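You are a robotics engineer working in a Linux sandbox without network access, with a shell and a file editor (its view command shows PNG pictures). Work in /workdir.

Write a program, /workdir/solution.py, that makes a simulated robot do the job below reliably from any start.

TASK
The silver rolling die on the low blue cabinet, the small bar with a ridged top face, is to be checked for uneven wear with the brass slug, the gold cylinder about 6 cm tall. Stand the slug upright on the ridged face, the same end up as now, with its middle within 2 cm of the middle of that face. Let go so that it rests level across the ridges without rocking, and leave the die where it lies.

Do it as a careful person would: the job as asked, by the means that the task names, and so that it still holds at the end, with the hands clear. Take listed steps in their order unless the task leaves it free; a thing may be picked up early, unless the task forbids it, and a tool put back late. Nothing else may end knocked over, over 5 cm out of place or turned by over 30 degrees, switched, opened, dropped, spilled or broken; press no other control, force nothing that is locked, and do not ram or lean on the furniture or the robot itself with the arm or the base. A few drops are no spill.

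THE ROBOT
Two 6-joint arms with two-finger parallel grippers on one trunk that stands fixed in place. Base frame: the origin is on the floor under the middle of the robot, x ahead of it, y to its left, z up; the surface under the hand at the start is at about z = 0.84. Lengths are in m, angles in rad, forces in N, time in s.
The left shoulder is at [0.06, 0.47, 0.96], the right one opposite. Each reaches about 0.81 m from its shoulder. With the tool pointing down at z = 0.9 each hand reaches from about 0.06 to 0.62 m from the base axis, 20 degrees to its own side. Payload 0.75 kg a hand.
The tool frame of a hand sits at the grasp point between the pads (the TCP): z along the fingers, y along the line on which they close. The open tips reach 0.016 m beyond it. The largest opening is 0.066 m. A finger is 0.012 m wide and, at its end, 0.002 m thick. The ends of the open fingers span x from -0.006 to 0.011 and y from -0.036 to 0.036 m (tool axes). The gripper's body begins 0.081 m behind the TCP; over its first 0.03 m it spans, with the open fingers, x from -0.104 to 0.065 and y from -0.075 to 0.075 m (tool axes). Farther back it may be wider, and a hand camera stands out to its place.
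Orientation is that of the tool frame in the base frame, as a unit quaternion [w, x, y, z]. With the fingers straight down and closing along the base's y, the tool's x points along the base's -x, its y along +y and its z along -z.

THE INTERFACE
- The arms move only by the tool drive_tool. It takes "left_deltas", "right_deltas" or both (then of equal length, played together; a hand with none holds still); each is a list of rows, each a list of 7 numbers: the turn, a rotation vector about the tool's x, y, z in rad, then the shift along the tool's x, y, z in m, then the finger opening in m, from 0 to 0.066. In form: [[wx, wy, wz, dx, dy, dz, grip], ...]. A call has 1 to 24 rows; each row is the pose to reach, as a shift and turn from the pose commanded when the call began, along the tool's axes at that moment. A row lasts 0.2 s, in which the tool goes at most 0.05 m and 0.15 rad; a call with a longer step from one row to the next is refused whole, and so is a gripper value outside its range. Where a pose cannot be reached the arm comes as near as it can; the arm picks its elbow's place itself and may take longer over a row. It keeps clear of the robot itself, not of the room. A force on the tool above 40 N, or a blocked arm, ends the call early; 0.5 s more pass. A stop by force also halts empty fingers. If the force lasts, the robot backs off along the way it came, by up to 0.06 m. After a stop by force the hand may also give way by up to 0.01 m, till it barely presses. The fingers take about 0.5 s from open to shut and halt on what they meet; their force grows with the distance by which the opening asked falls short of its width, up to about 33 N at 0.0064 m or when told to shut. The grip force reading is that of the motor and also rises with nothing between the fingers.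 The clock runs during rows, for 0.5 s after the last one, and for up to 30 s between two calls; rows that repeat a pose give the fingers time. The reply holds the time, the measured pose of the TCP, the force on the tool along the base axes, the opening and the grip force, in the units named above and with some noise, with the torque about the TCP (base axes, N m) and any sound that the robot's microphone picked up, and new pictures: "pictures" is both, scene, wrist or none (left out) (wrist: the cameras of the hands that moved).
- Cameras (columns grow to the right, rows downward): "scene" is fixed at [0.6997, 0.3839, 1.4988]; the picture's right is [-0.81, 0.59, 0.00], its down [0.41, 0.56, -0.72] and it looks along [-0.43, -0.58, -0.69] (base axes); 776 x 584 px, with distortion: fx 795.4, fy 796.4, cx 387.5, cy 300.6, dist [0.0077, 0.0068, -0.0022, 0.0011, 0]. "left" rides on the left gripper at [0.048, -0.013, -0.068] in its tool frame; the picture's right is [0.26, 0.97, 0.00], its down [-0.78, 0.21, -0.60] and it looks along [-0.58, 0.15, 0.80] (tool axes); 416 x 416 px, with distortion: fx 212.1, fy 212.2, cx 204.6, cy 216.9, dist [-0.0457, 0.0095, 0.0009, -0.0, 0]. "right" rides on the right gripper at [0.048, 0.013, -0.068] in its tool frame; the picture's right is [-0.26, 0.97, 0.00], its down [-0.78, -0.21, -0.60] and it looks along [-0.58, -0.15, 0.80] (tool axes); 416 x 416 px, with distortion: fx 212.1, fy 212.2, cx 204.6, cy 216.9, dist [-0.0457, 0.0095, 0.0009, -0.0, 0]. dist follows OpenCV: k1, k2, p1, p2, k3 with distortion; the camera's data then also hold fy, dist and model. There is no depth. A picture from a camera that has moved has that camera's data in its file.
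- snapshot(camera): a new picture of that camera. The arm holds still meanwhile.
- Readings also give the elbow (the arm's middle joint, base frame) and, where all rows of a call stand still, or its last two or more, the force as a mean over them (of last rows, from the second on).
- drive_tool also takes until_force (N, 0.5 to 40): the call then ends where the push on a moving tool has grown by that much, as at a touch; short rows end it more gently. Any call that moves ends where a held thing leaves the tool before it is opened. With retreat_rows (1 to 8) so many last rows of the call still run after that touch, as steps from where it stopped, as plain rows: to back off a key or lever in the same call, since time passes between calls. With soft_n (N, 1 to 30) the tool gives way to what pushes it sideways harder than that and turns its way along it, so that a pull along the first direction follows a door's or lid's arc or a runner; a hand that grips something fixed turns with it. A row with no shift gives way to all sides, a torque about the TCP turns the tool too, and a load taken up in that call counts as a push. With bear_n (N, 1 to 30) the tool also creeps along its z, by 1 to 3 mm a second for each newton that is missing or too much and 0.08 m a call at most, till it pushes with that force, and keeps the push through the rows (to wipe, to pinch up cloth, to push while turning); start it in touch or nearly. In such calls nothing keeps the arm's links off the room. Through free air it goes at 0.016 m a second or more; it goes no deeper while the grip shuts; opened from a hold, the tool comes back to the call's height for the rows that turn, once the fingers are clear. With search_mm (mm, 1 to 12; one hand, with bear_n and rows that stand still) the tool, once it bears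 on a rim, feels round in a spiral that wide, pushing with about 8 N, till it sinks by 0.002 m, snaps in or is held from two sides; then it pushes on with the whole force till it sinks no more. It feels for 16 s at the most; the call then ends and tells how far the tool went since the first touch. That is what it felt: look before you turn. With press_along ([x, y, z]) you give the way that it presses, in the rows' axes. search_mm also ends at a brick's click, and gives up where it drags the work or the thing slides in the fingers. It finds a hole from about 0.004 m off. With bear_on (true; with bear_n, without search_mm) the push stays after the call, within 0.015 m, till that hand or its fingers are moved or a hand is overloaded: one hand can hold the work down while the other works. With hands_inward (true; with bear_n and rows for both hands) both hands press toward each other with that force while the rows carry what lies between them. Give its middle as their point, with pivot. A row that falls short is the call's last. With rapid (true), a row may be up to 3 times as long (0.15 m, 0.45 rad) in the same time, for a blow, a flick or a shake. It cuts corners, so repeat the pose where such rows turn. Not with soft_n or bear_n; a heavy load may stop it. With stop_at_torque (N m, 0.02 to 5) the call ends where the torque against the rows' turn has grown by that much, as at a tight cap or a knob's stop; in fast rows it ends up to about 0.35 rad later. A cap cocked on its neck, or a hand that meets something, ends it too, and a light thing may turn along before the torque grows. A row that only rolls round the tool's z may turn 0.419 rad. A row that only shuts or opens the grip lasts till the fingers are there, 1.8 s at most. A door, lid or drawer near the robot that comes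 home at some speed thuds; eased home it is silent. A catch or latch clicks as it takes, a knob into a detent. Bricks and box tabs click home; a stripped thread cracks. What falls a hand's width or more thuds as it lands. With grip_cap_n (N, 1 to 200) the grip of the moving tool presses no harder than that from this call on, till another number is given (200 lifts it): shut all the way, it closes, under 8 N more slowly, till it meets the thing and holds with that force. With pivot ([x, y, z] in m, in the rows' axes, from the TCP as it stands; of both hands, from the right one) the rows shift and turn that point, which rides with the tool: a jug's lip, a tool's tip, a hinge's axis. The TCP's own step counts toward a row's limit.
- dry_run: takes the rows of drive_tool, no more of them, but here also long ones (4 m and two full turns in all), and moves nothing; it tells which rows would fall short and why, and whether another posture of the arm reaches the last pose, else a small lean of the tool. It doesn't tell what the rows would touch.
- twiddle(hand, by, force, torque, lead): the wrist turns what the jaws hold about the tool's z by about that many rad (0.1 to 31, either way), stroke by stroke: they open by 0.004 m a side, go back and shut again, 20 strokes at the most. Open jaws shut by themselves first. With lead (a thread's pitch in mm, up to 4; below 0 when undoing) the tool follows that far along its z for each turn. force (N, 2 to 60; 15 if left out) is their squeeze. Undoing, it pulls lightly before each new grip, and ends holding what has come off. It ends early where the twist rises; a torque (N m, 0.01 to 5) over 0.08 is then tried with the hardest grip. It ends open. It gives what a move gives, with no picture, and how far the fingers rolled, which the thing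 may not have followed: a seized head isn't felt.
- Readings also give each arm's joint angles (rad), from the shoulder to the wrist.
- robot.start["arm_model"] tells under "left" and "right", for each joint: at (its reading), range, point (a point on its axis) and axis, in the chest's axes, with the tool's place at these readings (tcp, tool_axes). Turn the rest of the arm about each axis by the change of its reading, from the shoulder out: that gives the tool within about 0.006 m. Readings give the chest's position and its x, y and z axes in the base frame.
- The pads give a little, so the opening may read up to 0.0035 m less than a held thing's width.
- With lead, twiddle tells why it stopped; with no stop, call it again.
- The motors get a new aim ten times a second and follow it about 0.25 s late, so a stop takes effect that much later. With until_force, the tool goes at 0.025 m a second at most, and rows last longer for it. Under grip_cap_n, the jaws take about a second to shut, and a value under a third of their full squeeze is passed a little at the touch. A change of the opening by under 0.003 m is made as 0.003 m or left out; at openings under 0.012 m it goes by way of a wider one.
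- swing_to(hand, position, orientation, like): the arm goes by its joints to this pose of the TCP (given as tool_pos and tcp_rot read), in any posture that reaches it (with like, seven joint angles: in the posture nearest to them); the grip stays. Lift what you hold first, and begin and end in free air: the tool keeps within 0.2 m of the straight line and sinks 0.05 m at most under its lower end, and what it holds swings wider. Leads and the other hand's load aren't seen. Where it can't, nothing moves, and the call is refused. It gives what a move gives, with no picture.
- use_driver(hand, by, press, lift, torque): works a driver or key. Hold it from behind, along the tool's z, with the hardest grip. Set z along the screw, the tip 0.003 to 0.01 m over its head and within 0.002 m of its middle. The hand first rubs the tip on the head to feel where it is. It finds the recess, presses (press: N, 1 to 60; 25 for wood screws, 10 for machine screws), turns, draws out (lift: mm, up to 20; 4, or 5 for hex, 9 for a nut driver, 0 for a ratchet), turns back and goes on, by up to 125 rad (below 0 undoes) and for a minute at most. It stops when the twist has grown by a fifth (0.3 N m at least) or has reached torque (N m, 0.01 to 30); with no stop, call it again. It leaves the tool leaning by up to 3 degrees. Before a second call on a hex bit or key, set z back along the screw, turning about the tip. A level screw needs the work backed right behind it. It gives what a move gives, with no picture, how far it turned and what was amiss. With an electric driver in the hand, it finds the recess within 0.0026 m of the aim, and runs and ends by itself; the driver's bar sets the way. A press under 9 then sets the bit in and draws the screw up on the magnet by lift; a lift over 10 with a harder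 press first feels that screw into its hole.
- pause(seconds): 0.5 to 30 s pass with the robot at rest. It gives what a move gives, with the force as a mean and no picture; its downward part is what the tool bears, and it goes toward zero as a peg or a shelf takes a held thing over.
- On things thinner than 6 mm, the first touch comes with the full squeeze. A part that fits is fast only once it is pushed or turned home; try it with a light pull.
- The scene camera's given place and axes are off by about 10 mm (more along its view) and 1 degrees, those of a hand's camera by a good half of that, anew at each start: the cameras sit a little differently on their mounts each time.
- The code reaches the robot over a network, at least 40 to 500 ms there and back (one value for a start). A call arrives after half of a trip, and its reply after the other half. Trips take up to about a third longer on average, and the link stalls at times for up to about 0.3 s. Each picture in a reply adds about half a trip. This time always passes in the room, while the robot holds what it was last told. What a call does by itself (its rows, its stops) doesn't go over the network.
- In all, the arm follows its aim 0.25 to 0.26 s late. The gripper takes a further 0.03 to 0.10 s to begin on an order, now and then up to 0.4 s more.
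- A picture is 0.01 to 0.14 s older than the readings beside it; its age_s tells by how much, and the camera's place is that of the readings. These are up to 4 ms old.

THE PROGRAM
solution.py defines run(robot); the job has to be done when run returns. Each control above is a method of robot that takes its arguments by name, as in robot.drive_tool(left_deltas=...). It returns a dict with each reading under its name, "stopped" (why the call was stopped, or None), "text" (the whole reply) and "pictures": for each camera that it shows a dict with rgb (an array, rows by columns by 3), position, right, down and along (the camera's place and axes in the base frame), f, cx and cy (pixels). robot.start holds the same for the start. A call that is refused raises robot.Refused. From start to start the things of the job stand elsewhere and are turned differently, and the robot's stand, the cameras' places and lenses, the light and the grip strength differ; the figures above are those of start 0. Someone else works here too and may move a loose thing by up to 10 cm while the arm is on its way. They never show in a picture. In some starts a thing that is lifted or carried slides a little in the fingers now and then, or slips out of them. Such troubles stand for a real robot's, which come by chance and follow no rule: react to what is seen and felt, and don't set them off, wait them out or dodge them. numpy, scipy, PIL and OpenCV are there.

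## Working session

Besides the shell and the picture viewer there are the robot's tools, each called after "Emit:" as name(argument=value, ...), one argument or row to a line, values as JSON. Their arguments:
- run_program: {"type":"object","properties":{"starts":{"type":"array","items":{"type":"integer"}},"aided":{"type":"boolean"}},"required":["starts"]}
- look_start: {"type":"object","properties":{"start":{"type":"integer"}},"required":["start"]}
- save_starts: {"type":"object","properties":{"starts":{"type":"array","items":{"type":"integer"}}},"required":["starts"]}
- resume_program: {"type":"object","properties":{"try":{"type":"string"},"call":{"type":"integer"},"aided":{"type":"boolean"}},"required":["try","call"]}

Start 0 reads:
time_s: 0.0
left_tool_pos: [0.3312, 0.1249, 1.0506]
left_tcp_rot: [-0.003, 0.002, 1.0, 0.004]
left_contact_force: [0.0, 0.6, -0.6]
left_ft_torque: [0.02, 0.01, 0.01]
left_width: 0.0659
left_grip_force: 0.1
left_joint angles: [0.904, 0.286, 0.0, 1.22, 0.002, 1.646, 0.901]
left_elbow: [0.1479, 0.3581, 1.231]
right_tool_pos: [0.3028, -0.1844, 1.1306]
right_tcp_rot: [-0.004, 0.0, 1.0, -0.004]
right_contact_force: [-0.9, 0.3, 1.2]
right_ft_torque: [-0.02, 0.01, 0.01]
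right_width: 0.0659
right_grip_force: 0.0
right_joint angles: [0.866, 0.093, 0.0, 1.218, 0.0, 1.841, 0.866]
right_elbow: [0.1162, -0.4039, 1.253]
chest position: [0.0001, 0.0001, 0.9602]
chest axes: [[1.0, -0.0002, 0.0], [0.0002, 1.0, 0.0], [0.0, 0.0, 1.0]]
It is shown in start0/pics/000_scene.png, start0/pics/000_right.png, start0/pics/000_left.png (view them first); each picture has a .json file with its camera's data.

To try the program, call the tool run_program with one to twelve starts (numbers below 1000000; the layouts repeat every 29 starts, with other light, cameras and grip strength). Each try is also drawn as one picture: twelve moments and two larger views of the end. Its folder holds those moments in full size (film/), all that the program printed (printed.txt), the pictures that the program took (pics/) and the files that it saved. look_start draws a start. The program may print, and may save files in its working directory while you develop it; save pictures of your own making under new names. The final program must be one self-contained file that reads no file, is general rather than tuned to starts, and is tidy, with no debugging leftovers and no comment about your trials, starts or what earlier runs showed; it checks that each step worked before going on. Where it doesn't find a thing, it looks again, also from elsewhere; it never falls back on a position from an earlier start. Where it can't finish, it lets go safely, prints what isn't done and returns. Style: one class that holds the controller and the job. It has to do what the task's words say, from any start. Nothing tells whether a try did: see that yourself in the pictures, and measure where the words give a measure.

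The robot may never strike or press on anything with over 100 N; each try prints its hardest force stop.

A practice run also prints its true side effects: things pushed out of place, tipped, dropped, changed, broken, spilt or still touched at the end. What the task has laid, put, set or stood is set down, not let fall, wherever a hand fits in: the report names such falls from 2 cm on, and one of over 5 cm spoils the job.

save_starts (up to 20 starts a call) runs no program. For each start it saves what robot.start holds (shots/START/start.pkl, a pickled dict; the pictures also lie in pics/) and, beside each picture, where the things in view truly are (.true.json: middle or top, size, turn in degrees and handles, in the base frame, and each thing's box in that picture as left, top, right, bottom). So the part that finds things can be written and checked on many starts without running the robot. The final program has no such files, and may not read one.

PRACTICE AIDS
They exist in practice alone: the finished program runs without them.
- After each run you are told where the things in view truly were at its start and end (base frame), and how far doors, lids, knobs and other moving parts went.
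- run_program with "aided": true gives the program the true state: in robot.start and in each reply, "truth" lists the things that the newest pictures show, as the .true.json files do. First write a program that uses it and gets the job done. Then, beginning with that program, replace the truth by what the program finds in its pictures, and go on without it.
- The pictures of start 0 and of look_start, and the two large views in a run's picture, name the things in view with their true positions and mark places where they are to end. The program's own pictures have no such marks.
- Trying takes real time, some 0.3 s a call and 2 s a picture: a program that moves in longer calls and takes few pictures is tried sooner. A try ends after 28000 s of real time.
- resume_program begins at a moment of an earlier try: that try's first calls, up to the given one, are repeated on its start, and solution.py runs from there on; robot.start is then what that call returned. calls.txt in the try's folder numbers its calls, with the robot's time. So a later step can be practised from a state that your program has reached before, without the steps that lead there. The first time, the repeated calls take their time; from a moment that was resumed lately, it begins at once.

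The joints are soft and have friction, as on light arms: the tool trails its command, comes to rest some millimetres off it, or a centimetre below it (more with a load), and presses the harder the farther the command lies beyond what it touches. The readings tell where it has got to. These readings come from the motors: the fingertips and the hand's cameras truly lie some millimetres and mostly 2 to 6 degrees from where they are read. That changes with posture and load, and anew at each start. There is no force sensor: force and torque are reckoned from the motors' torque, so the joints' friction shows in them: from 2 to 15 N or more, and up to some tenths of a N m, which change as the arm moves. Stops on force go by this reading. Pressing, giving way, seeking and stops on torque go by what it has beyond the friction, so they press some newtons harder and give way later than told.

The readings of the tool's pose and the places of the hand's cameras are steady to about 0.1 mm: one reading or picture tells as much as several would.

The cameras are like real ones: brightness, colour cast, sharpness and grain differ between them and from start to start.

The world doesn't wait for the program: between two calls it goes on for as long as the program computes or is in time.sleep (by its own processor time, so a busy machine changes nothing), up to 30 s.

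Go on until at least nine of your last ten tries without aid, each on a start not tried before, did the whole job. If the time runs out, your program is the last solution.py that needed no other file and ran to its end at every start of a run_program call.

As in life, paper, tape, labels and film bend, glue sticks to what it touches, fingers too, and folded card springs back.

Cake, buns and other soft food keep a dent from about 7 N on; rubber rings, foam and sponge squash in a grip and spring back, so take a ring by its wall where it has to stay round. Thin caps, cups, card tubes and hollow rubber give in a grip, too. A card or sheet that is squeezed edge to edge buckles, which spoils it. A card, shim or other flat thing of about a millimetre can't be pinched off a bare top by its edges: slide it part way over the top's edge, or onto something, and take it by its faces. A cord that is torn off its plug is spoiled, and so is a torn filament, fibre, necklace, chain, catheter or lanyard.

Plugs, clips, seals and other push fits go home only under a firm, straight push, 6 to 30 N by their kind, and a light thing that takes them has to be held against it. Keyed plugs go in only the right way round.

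```bash
cd /workdir; ls -laR . | head -60; cat start0/pics/*.json; nproc; free -g; python3 -c "import cv2, scipy, numpy; print(cv2.__version__, scipy.__version__, numpy.__version__)"
```

```text
.:
total 16
drwxr-xr-x  4 agent agent 4096 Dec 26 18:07 .
drwxr-xr-x 22 root  root  4096 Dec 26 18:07 ..
drwxr-xr-x  2 agent agent 4096 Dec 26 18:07 pics
drwxr-xr-x  3 agent agent 4096 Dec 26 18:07 start0

./pics:
total 8
drwxr-xr-x 2 agent agent 4096 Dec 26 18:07 .
drwxr-xr-x 4 agent agent 4096 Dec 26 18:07 ..

./start0:
total 12
drwxr-xr-x 3 agent agent 4096 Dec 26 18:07 .
drwxr-xr-x 4 agent agent 4096 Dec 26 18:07 ..
drwxr-xr-x 2 agent agent 4096 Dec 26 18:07 pics

./start0/pics:
total 1136
drwxr-xr-x 2 agent agent   4096 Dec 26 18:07 .
drwxr-xr-x 3 agent agent   4096 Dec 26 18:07 ..
-rw-r--r-- 1 agent agent    271 Jan  1  1970 000_left.json
-rw-r--r-- 1 agent agent 218399 Jan  1  1970 000_left.png
-rw-r--r-- 1 agent agent    277 Jan  1  1970 000_right.json
-rw-r--r-- 1 agent agent 274004 Jan  1  1970 000_right.png
-rw-r--r-- 1 agent agent    274 Jan  1  1970 000_scene.json
-rw-r--r-- 1 agent agent 645035 Jan  1  1970 000_scene.png
{"position": [0.2848, 0.1119, 1.1181], "right": [-0.2524, 0.9676, 0.0076], "down": [0.78, 0.1989, 0.5932], "along": [0.5725, 0.1557, -0.805], "f": 212.1, "cx": 204.6, "cy": 216.9, "fy": 212.2, "dist": [-0.0457, 0.0095, 0.0009, -0.0, 0], "model": "radial", "age_s": 0.084}{"position": [0.2565, -0.1716, 1.1986], "right": [0.2569, 0.9664, -0.0115], "down": [0.7784, -0.1999, 0.5951], "along": [0.5728, -0.1618, -0.8037], "f": 212.1, "cx": 204.6, "cy": 216.9, "fy": 212.2, "dist": [-0.0457, 0.0095, 0.0009, -0.0, 0], "model": "radial", "age_s": 0.094}{"position": [0.6997, 0.3839, 1.4988], "right": [-0.807, 0.5906, 0.0], "down": [0.409, 0.5588, -0.7214], "along":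 [-0.4261, -0.5822, -0.6925], "f": 795.4, "cx": 387.5, "cy": 300.6, "fy": 796.4, "dist": [0.0077, 0.0068, -0.0022, 0.0011, 0], "model": "radial", "age_s": 0.099}2
               total        used        free      shared  buff/cache   available
Mem:               3           0           3           0           0           3
Swap:              0           0           0
4.12.0 1.16.1 2.3.5
```

View /workdir/start0/pics/000_scene.png

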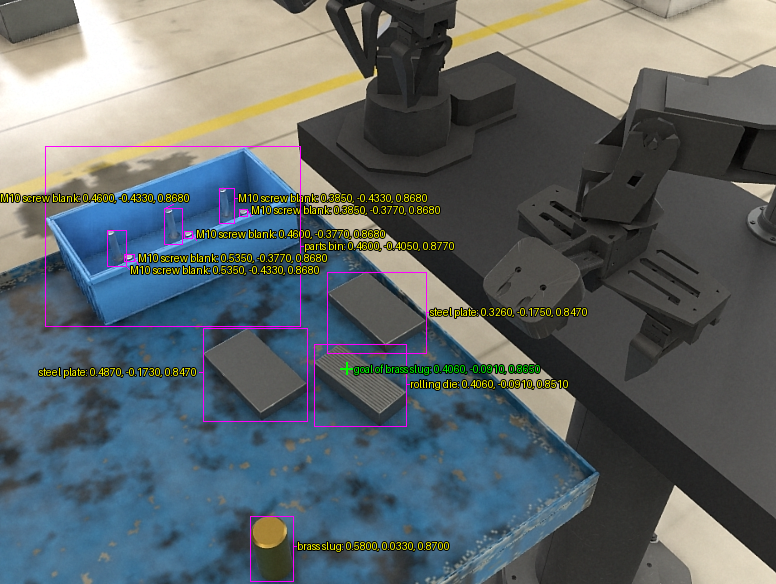

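View /workdir/start0/pics/000_right.png

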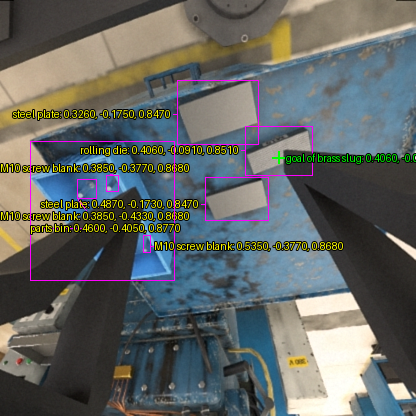

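View /workdir/start0/pics/000_left.png

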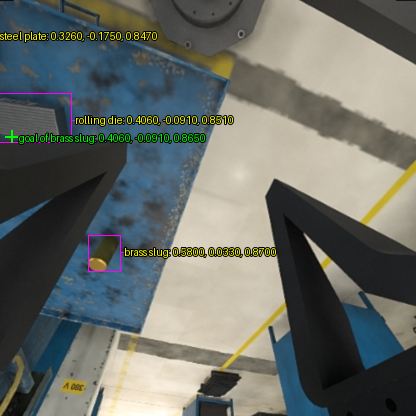

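Emit:
save_starts(
  starts=[0,1,2,3,4,5,6,7,8,9,10,11,12,13,14,15,16,17,18,19],
)

```text
shots/0: start.pkl, pics/000_scene.true.json, pics/000_right.true.json, pics/000_left.true.json
shots/1: start.pkl, pics/000_scene.true.json, pics/000_right.true.json, pics/000_left.true.json
shots/2: start.pkl, pics/000_scene.true.json, pics/000_right.true.json, pics/000_left.true.json
shots/3: start.pkl, pics/000_scene.true.json, pics/000_right.true.json, pics/000_left.true.json
shots/4: start.pkl, pics/000_scene.true.json, pics/000_right.true.json, pics/000_left.true.json
shots/5: start.pkl, pics/000_scene.true.json, pics/000_right.true.json, pics/000_left.true.json
shots/6: start.pkl, pics/000_scene.true.json, pics/000_right.true.json, pics/000_left.true.json
shots/7: start.pkl, pics/000_scene.true.json, pics/000_right.true.json, pics/000_left.true.json
shots/8: start.pkl, pics/000_scene.true.json, pics/000_right.true.json, pics/000_left.true.json
shots/9: start.pkl, pics/000_scene.true.json, pics/000_right.true.json, pics/000_left.true.json
shots/10: start.pkl, pics/000_scene.true.json, pics/000_right.true.json, pics/000_left.true.json
shots/11: start.pkl, pics/000_scene.true.json, pics/000_right.true.json, pics/000_left.true.json
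shots/12: start.pkl, pics/000_scene.true.json, pics/000_right.true.json, pics/000_left.true.json
shots/13: start.pkl, pics/000_scene.true.json, pics/000_right.true.json, pics/000_left.true.json
shots/14: start.pkl, pics/000_scene.true.json, pics/000_right.true.json, pics/000_left.true.json
shots/15: start.pkl, pics/000_scene.true.json, pics/000_right.true.json, pics/000_left.true.json
shots/16: start.pkl, pics/000_scene.true.json, pics/000_right.true.json, pics/000_left.true.json
shots/17: start.pkl, pics/000_scene.true.json, pics/000_right.true.json, pics/000_left.true.json
shots/18: start.pkl, pics/000_scene.true.json, pics/000_right.true.json, pics/000_left.true.json
shots/19: start.pkl, pics/000_scene.true.json, pics/000_right.true.json, pics/000_left.true.json
```

```bash
cd /workdir; ls -R shots/0; cat shots/0/pics/000_scene.true.json; python3 -c "
import pickle
d=pickle.load(open('shots/0/start.pkl','rb'))
for k,v in d.items():
    if k=='pictures':
        for c,p in v.items(): print(c,{a:(b.shape if a=='rgb' else b) for a,b in p.items()})
    else: print(k,repr(v))
"
```

```text
shots/0:
pics
start.pkl

shots/0/pics:
000_left.json
000_left.png
000_left.true.json
000_right.json
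000_right.png
000_right.true.json
000_scene.json
000_scene.png
000_scene.true.json
{"time_s": 0.0, "things": [{"name": "brass slug", "centre": [0.58, 0.033, 0.87], "size": [0.03, 0.029, 0.06], "yaw": 121.0, "tilt": 0, "foot_top_z": [0.84, 0.9], "box": [250, 516, 293, 581]}, {"name": "rolling die", "centre": [0.406, -0.091, 0.851], "size": [0.1, 0.04, 0.022], "yaw": -80.0, "tilt": 0, "foot_top_z": [0.84, 0.862], "box": [314, 344, 406, 426]}, {"name": "steel plate", "centre": [0.326, -0.175, 0.847], "size": [0.11, 0.06, 0.014], "yaw": -86.0, "tilt": 0, "foot_top_z": [0.84, 0.854], "box": [327, 272, 426, 353]}, {"name": "steel plate", "centre": [0.487, -0.173, 0.847], "size": [0.11, 0.06, 0.014], "yaw": -84.0, "tilt": 0, "foot_top_z": [0.84, 0.854], "box": [203, 328, 307, 421]}, {"name": "M10 screw blank", "centre": [0.385, -0.377, 0.868], "size": [0.016, 0.016, 0.05], "yaw": -90.0, "tilt": 0, "foot_top_z": [0.843, 0.893], "box": [239, 209, 247, 216]}, {"name": "M10 screw blank", "centre": [0.46, -0.377, 0.868], "size": [0.016, 0.016, 0.05], "yaw": -90.0, "tilt": 0, "foot_top_z": [0.843, 0.893], "box": [184, 231, 192, 238]}, {"name": "M10 screw blank", "centre": [0.385, -0.433, 0.868], "size": [0.016, 0.016, 0.05], "yaw": -90.0, "tilt": 0, "foot_top_z": [0.843, 0.893], "box": [219, 188, 234, 223]}, {"name": "parts bin", "centre": [0.46, -0.405, 0.877], "size": [0.13, 0.26, 0.075], "yaw": -90.0, "tilt": 0, "foot_top_z": [0.84, 0.915], "box": [45, 146, 300, 326]}, {"name": "M10 screw blank", "centre": [0.46, -0.433, 0.868], "size": [0.016, 0.016, 0.05], "yaw": -90.0, "tilt": 0, "foot_top_z": [0.843, 0.893], "box": [164, 208, 182, 244]}, {"name": "M10 screw blank", "centre": [0.535, -0.377, 0.868], "size": [0.016, 0.016, 0.05], "yaw": -90.0, "tilt": 0, "foot_top_z": [0.843, 0.893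], "box": [124, 254, 134, 261]}, {"name": "M10 screw blank", "centre": [0.535, -0.433, 0.868], "size": [0.016, 0.016, 0.05], "yaw": -90.0, "tilt": 0, "foot_top_z": [0.843, 0.893], "box": [107, 230, 126, 266]}]}stopped None
text 'time_s: 0.0\nleft_tool_pos: [0.3312, 0.1249, 1.0506]\nleft_tcp_rot: [-0.003, 0.002, 1.0, 0.004]\nleft_contact_force: [0.0, 0.6, -0.6]\nleft_ft_torque: [0.02, 0.01, 0.01]\nleft_width: 0.0659\nleft_grip_force: 0.1\nleft_joint angles: [0.904, 0.286, 0.0, 1.22, 0.002, 1.646, 0.901]\nleft_elbow: [0.1479, 0.3581, 1.231]\nright_tool_pos: [0.3028, -0.1844, 1.1306]\nright_tcp_rot: [-0.004, 0.0, 1.0, -0.004]\nright_contact_force: [-0.9, 0.3, 1.2]\nright_ft_torque: [-0.02, 0.01, 0.01]\nright_width: 0.0659\nright_grip_force: 0.0\nright_joint angles: [0.866, 0.093, 0.0, 1.218, 0.0, 1.841, 0.866]\nright_elbow: [0.1162, -0.4039, 1.253]\nchest position: [0.0001, 0.0001, 0.9602]\nchest axes: [[1.0, -0.0002, 0.0], [0.0002, 1.0, 0.0], [0.0, 0.0, 1.0]]'
time_s 0.0
left_tool_pos [0.3312, 0.1249, 1.0506]
left_tcp_rot [-0.003, 0.002, 1.0, 0.004]
left_contact_force [0.0, 0.6, -0.6]
left_ft_torque [0.02, 0.01, 0.01]
left_width 0.0659
left_grip_force 0.1
left_joint angles [0.904, 0.286, 0.0, 1.22, 0.002, 1.646, 0.901]
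left_elbow [0.1479, 0.3581, 1.231]
right_tool_pos [0.3028, -0.1844, 1.1306]
right_tcp_rot [-0.004, 0.0, 1.0, -0.004]
right_contact_force [-0.9, 0.3, 1.2]
right_ft_torque [-0.02, 0.01, 0.01]
right_width 0.0659
right_grip_force 0.0
right_joint angles [0.866, 0.093, 0.0, 1.218, 0.0, 1.841, 0.866]
right_elbow [0.1162, -0.4039, 1.253]
chest position [0.0001, 0.0001, 0.9602]
chest axes [[1.0, -0.0002, 0.0], [0.0002, 1.0, 0.0], [0.0, 0.0, 1.0]]
scene {'position': array([0.6997, 0.3839, 1.4988]), 'right': array([-0.807 ,  0.5906,  0.    ]), 'down': array([ 0.409 ,  0.5588, -0.7214]), 'along': array([-0.4261, -0.5822, -0.6925]), 'f': 795.4, 'cx': 387.5, 'cy': 300.6, 'fy': 796.4, 'dist': array([ 0.0077,  0.0068, -0.0022,  0.0011,  0.    ]), 'model': 'radial', 'age_s': 0.099, 'rgb': (584, 776, 3)}
right {'position': array([ 0.2565, -0.1716,  1.1986]), 'right': array([ 0.2569,  0.9664, -0.0115]), 'down': array([ 0.7784, -0.1999,  0.5951]), 'along': array([ 0.5728, -0.1618, -0.8037]), 'f': 212.1, 'cx': 204.6, 'cy': 216.9, 'fy': 212.2, 'dist': array([-0.0457,  0.0095,  0.0009, -0.    ,  0.    ]), 'model': 'radial', 'age_s': 0.094, 'rgb': (416, 416, 3)}
left {'position': array([0.2848, 0.1119, 1.1181]), 'right': array([-0.2524,  0.9676,  0.0076]), 'down': array([0.78  , 0.1989, 0.5932]), 'along': array([ 0.5725,  0.1557, -0.805 ]), 'f': 212.1, 'cx': 204.6, 'cy': 216.9, 'fy': 212.2, 'dist': array([-0.0457,  0.0095,  0.0009, -0.    ,  0.    ]), 'model': 'radial', 'age_s': 0.084, 'rgb': (416, 416, 3)}
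arm_model {'left': {'at': [0.90408, 0.28641, 0.0, 1.21999, 0.00192, 1.64654, 0.90059], 'range': [[-3.05433, 3.05433], [-1.81514, 1.22173], [0.0, 0.0], [0.03491, 3.10669], [-3.05433, 3.05433], [-1.8326, 2.19911], [-3.05433, 3.05433]], 'point': [[0.06, 0.47, -0.0481], [0.06, 0.47, 0.0], [0.06, 0.47, 0.0], [0.1477, 0.3585, 0.271], [0.2712, 0.2017, 0.2838], [0.3329, 0.1233, 0.2903], [0.332, 0.1241, 0.1855]], 'axis': [[0.0, 0.0, -1.0], [0.7858, 0.6184, 0.0], [0.0, 0.0, 0.0], [0.7858, 0.6184, 0.0], [-0.6172, 0.7842, -0.0643], [0.7859, 0.6183, -0.002], [0.0085, -0.0077, 0.9999]], 'slides': [False, False, False, False, False, False, False], 'tcp': [0.3313, 0.1248, 0.0905], 'tool_axes': [[-1.0, 0.0027, 0.0078], [0.0028, 1.0, 0.0076], [-0.0077, 0.0077, -0.9999]]}, 'right': {'at': [0.86603, 0.09285, 0.0, 1.21841, -0.00017, 1.84202, 0.86499], 'range': [[-3.05433, 3.05433], [-1.81514, 1.22173], [0.0, 0.0], [0.03491, 3.10669], [-3.05433, 3.05433], [-1.8326, 2.19911], [-3.05433, 3.05433]], 'point': [[0.06, -0.47, -0.048], [0.06, -0.47, 0.0], [0.06, -0.47, 0.0], [0.1164, -0.4036, 0.2932], [0.2417, -0.2564, 0.3445], [0.3043, -0.1828, 0.3702], [0.3035, -0.1837, 0.2654]], 'axis': [[0.0, 0.0, 1.0], [-0.7618, 0.6478, 0.0], [0.0, 0.0, 0.0], [-0.7618, 0.6478, 0.0], [0.6261, 0.7363, 0.2566], [-0.7617, 0.6479, -0.0002], [-0.0075, -0.0091, -0.9999]], 'slides': [False, False, False, False, False, False, False], 'tcp': [0.3029, -0.1846, 0.1704], 'tool_axes': [[-1.0, -0.0003, 0.0067], [-0.0003, 1.0, -0.009], [-0.0067, -0.0091, -0.9999]]}}
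```

Emit:
save_starts(
  starts=[20,21,22,23,24,25,26,27,28,29,30,31,32,33,34,35,36,37,38,39],
)

```text
shots/20: start.pkl, pics/000_scene.true.json, pics/000_right.true.json, pics/000_left.true.json
shots/21: start.pkl, pics/000_scene.true.json, pics/000_right.true.json, pics/000_left.true.json
shots/22: start.pkl, pics/000_scene.true.json, pics/000_right.true.json, pics/000_left.true.json
shots/23: start.pkl, pics/000_scene.true.json, pics/000_right.true.json, pics/000_left.true.json
shots/24: start.pkl, pics/000_scene.true.json, pics/000_right.true.json, pics/000_left.true.json
shots/25: start.pkl, pics/000_scene.true.json, pics/000_right.true.json, pics/000_left.true.json
shots/26: start.pkl, pics/000_scene.true.json, pics/000_right.true.json, pics/000_left.true.json
shots/27: start.pkl, pics/000_scene.true.json, pics/000_right.true.json, pics/000_left.true.json
shots/28: start.pkl, pics/000_scene.true.json, pics/000_right.true.json, pics/000_left.true.json
shots/29: start.pkl, pics/000_scene.true.json, pics/000_right.true.json, pics/000_left.true.json
shots/30: start.pkl, pics/000_scene.true.json, pics/000_right.true.json, pics/000_left.true.json
shots/31: start.pkl, pics/000_scene.true.json, pics/000_right.true.json, pics/000_left.true.json
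shots/32: start.pkl, pics/000_scene.true.json, pics/000_right.true.json, pics/000_left.true.json
shots/33: start.pkl, pics/000_scene.true.json, pics/000_right.true.json, pics/000_left.true.json
shots/34: start.pkl, pics/000_scene.true.json, pics/000_right.true.json, pics/000_left.true.json
shots/35: start.pkl, pics/000_scene.true.json, pics/000_right.true.json, pics/000_left.true.json
shots/36: start.pkl, pics/000_scene.true.json, pics/000_right.true.json, pics/000_left.true.json
shots/37: start.pkl, pics/000_scene.true.json, pics/000_right.true.json, pics/000_left.true.json
shots/38: start.pkl, pics/000_scene.true.json, pics/000_right.true.json, pics/000_left.true.json
shots/39: start.pkl, pics/000_scene.true.json, pics/000_right.true.json, pics/000_left.true.json
```

```bash
cd /workdir; mkdir -p dev; cat > dev/ov.py <<'E'
import pickle, json, numpy as np, cv2
for s in range(40):
    d=pickle.load(open(f'shots/{s}/start.pkl','rb'))
    th={}
    for c in ['scene','left','right']:
        for t in json.load(open(f'shots/{s}/pics/000_{c}.true.json'))['things']:
            th.setdefault((t['name'],tuple(t['centre'])),[t,''])[1]+=c[0]
    print(s, 'cam',d['pictures']['scene']['position'], round(d['pictures']['scene']['f']), 'L',d['left_tool_pos'],'R',d['right_tool_pos'], d['chest position'], d['arm_model']['left']['point'][1])
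    for (n,c),(t,v) in th.items():
        if 'blank' in n: continue
        print('    ',n,c,t['size'],t['yaw'],t['foot_top_z'],v)
for k in range(0,40,12):
    ims=[]
    for s in range(k,k+12):
        if s<40:
            im=cv2.imread(f'shots/{s}/pics/000_scene.png'); im=cv2.resize(im,(517,389),interpolation=cv2.INTER_AREA)
            cv2.putText(im,str(s),(5,25),0,0.9,(0,0,255),2)
        else: im=np.zeros((389,517,3),np.uint8)
        ims.append(im)
    cv2.imwrite(f'dev/ov{k}.png',np.vstack([np.hstack(ims[i:i+3]) for i in range(0,12,3)]))
E
python3 dev/ov.py
```

```text
0 cam [0.6997 0.3839 1.4988] 795 L [0.3312, 0.1249, 1.0506] R [0.3028, -0.1844, 1.1306] [0.0001, 0.0001, 0.9602] [0.06, 0.47, 0.0]
     brass slug (0.58, 0.033, 0.87) [0.03, 0.029, 0.06] 121.0 [0.84, 0.9] slr
     rolling die (0.406, -0.091, 0.851) [0.1, 0.04, 0.022] -80.0 [0.84, 0.862] slr
     steel plate (0.326, -0.175, 0.847) [0.11, 0.06, 0.014] -86.0 [0.84, 0.854] slr
     steel plate (0.487, -0.173, 0.847) [0.11, 0.06, 0.014] -84.0 [0.84, 0.854] slr
     parts bin (0.46, -0.405, 0.877) [0.13, 0.26, 0.075] -90.0 [0.84, 0.915] slr
1 cam [ 0.6153 -0.5677  1.5141] 795 L [0.2816, 0.0682, 1.0501] R [0.3455, -0.2363, 1.0972] [0.0001, -0.0, 0.9598] [0.06, 0.47, 0.0]
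     brass slug (0.608, -0.041, 0.87) [0.03, 0.029, 0.06] 145.0 [0.84, 0.9] slr
     rolling die (0.354, -0.061, 0.851) [0.1, 0.04, 0.022] -68.0 [0.84, 0.862] slr
     steel plate (0.326, -0.225, 0.847) [0.11, 0.06, 0.014] -86.0 [0.84, 0.854] slr
     steel plate (0.487, -0.223, 0.847) [0.11, 0.06, 0.014] -84.0 [0.84, 0.854] slr
     parts bin (0.46, -0.455, 0.877) [0.13, 0.26, 0.075] -90.0 [0.84, 0.915] slrTraceback (most recent call last):
  File "/workdir/dev/ov.py", line 11, in <module>
    print('    ',n,c,t['size'],t['yaw'],t['foot_top_z'],v)
                     ~^^^^^^^^
KeyError: 'size'
```

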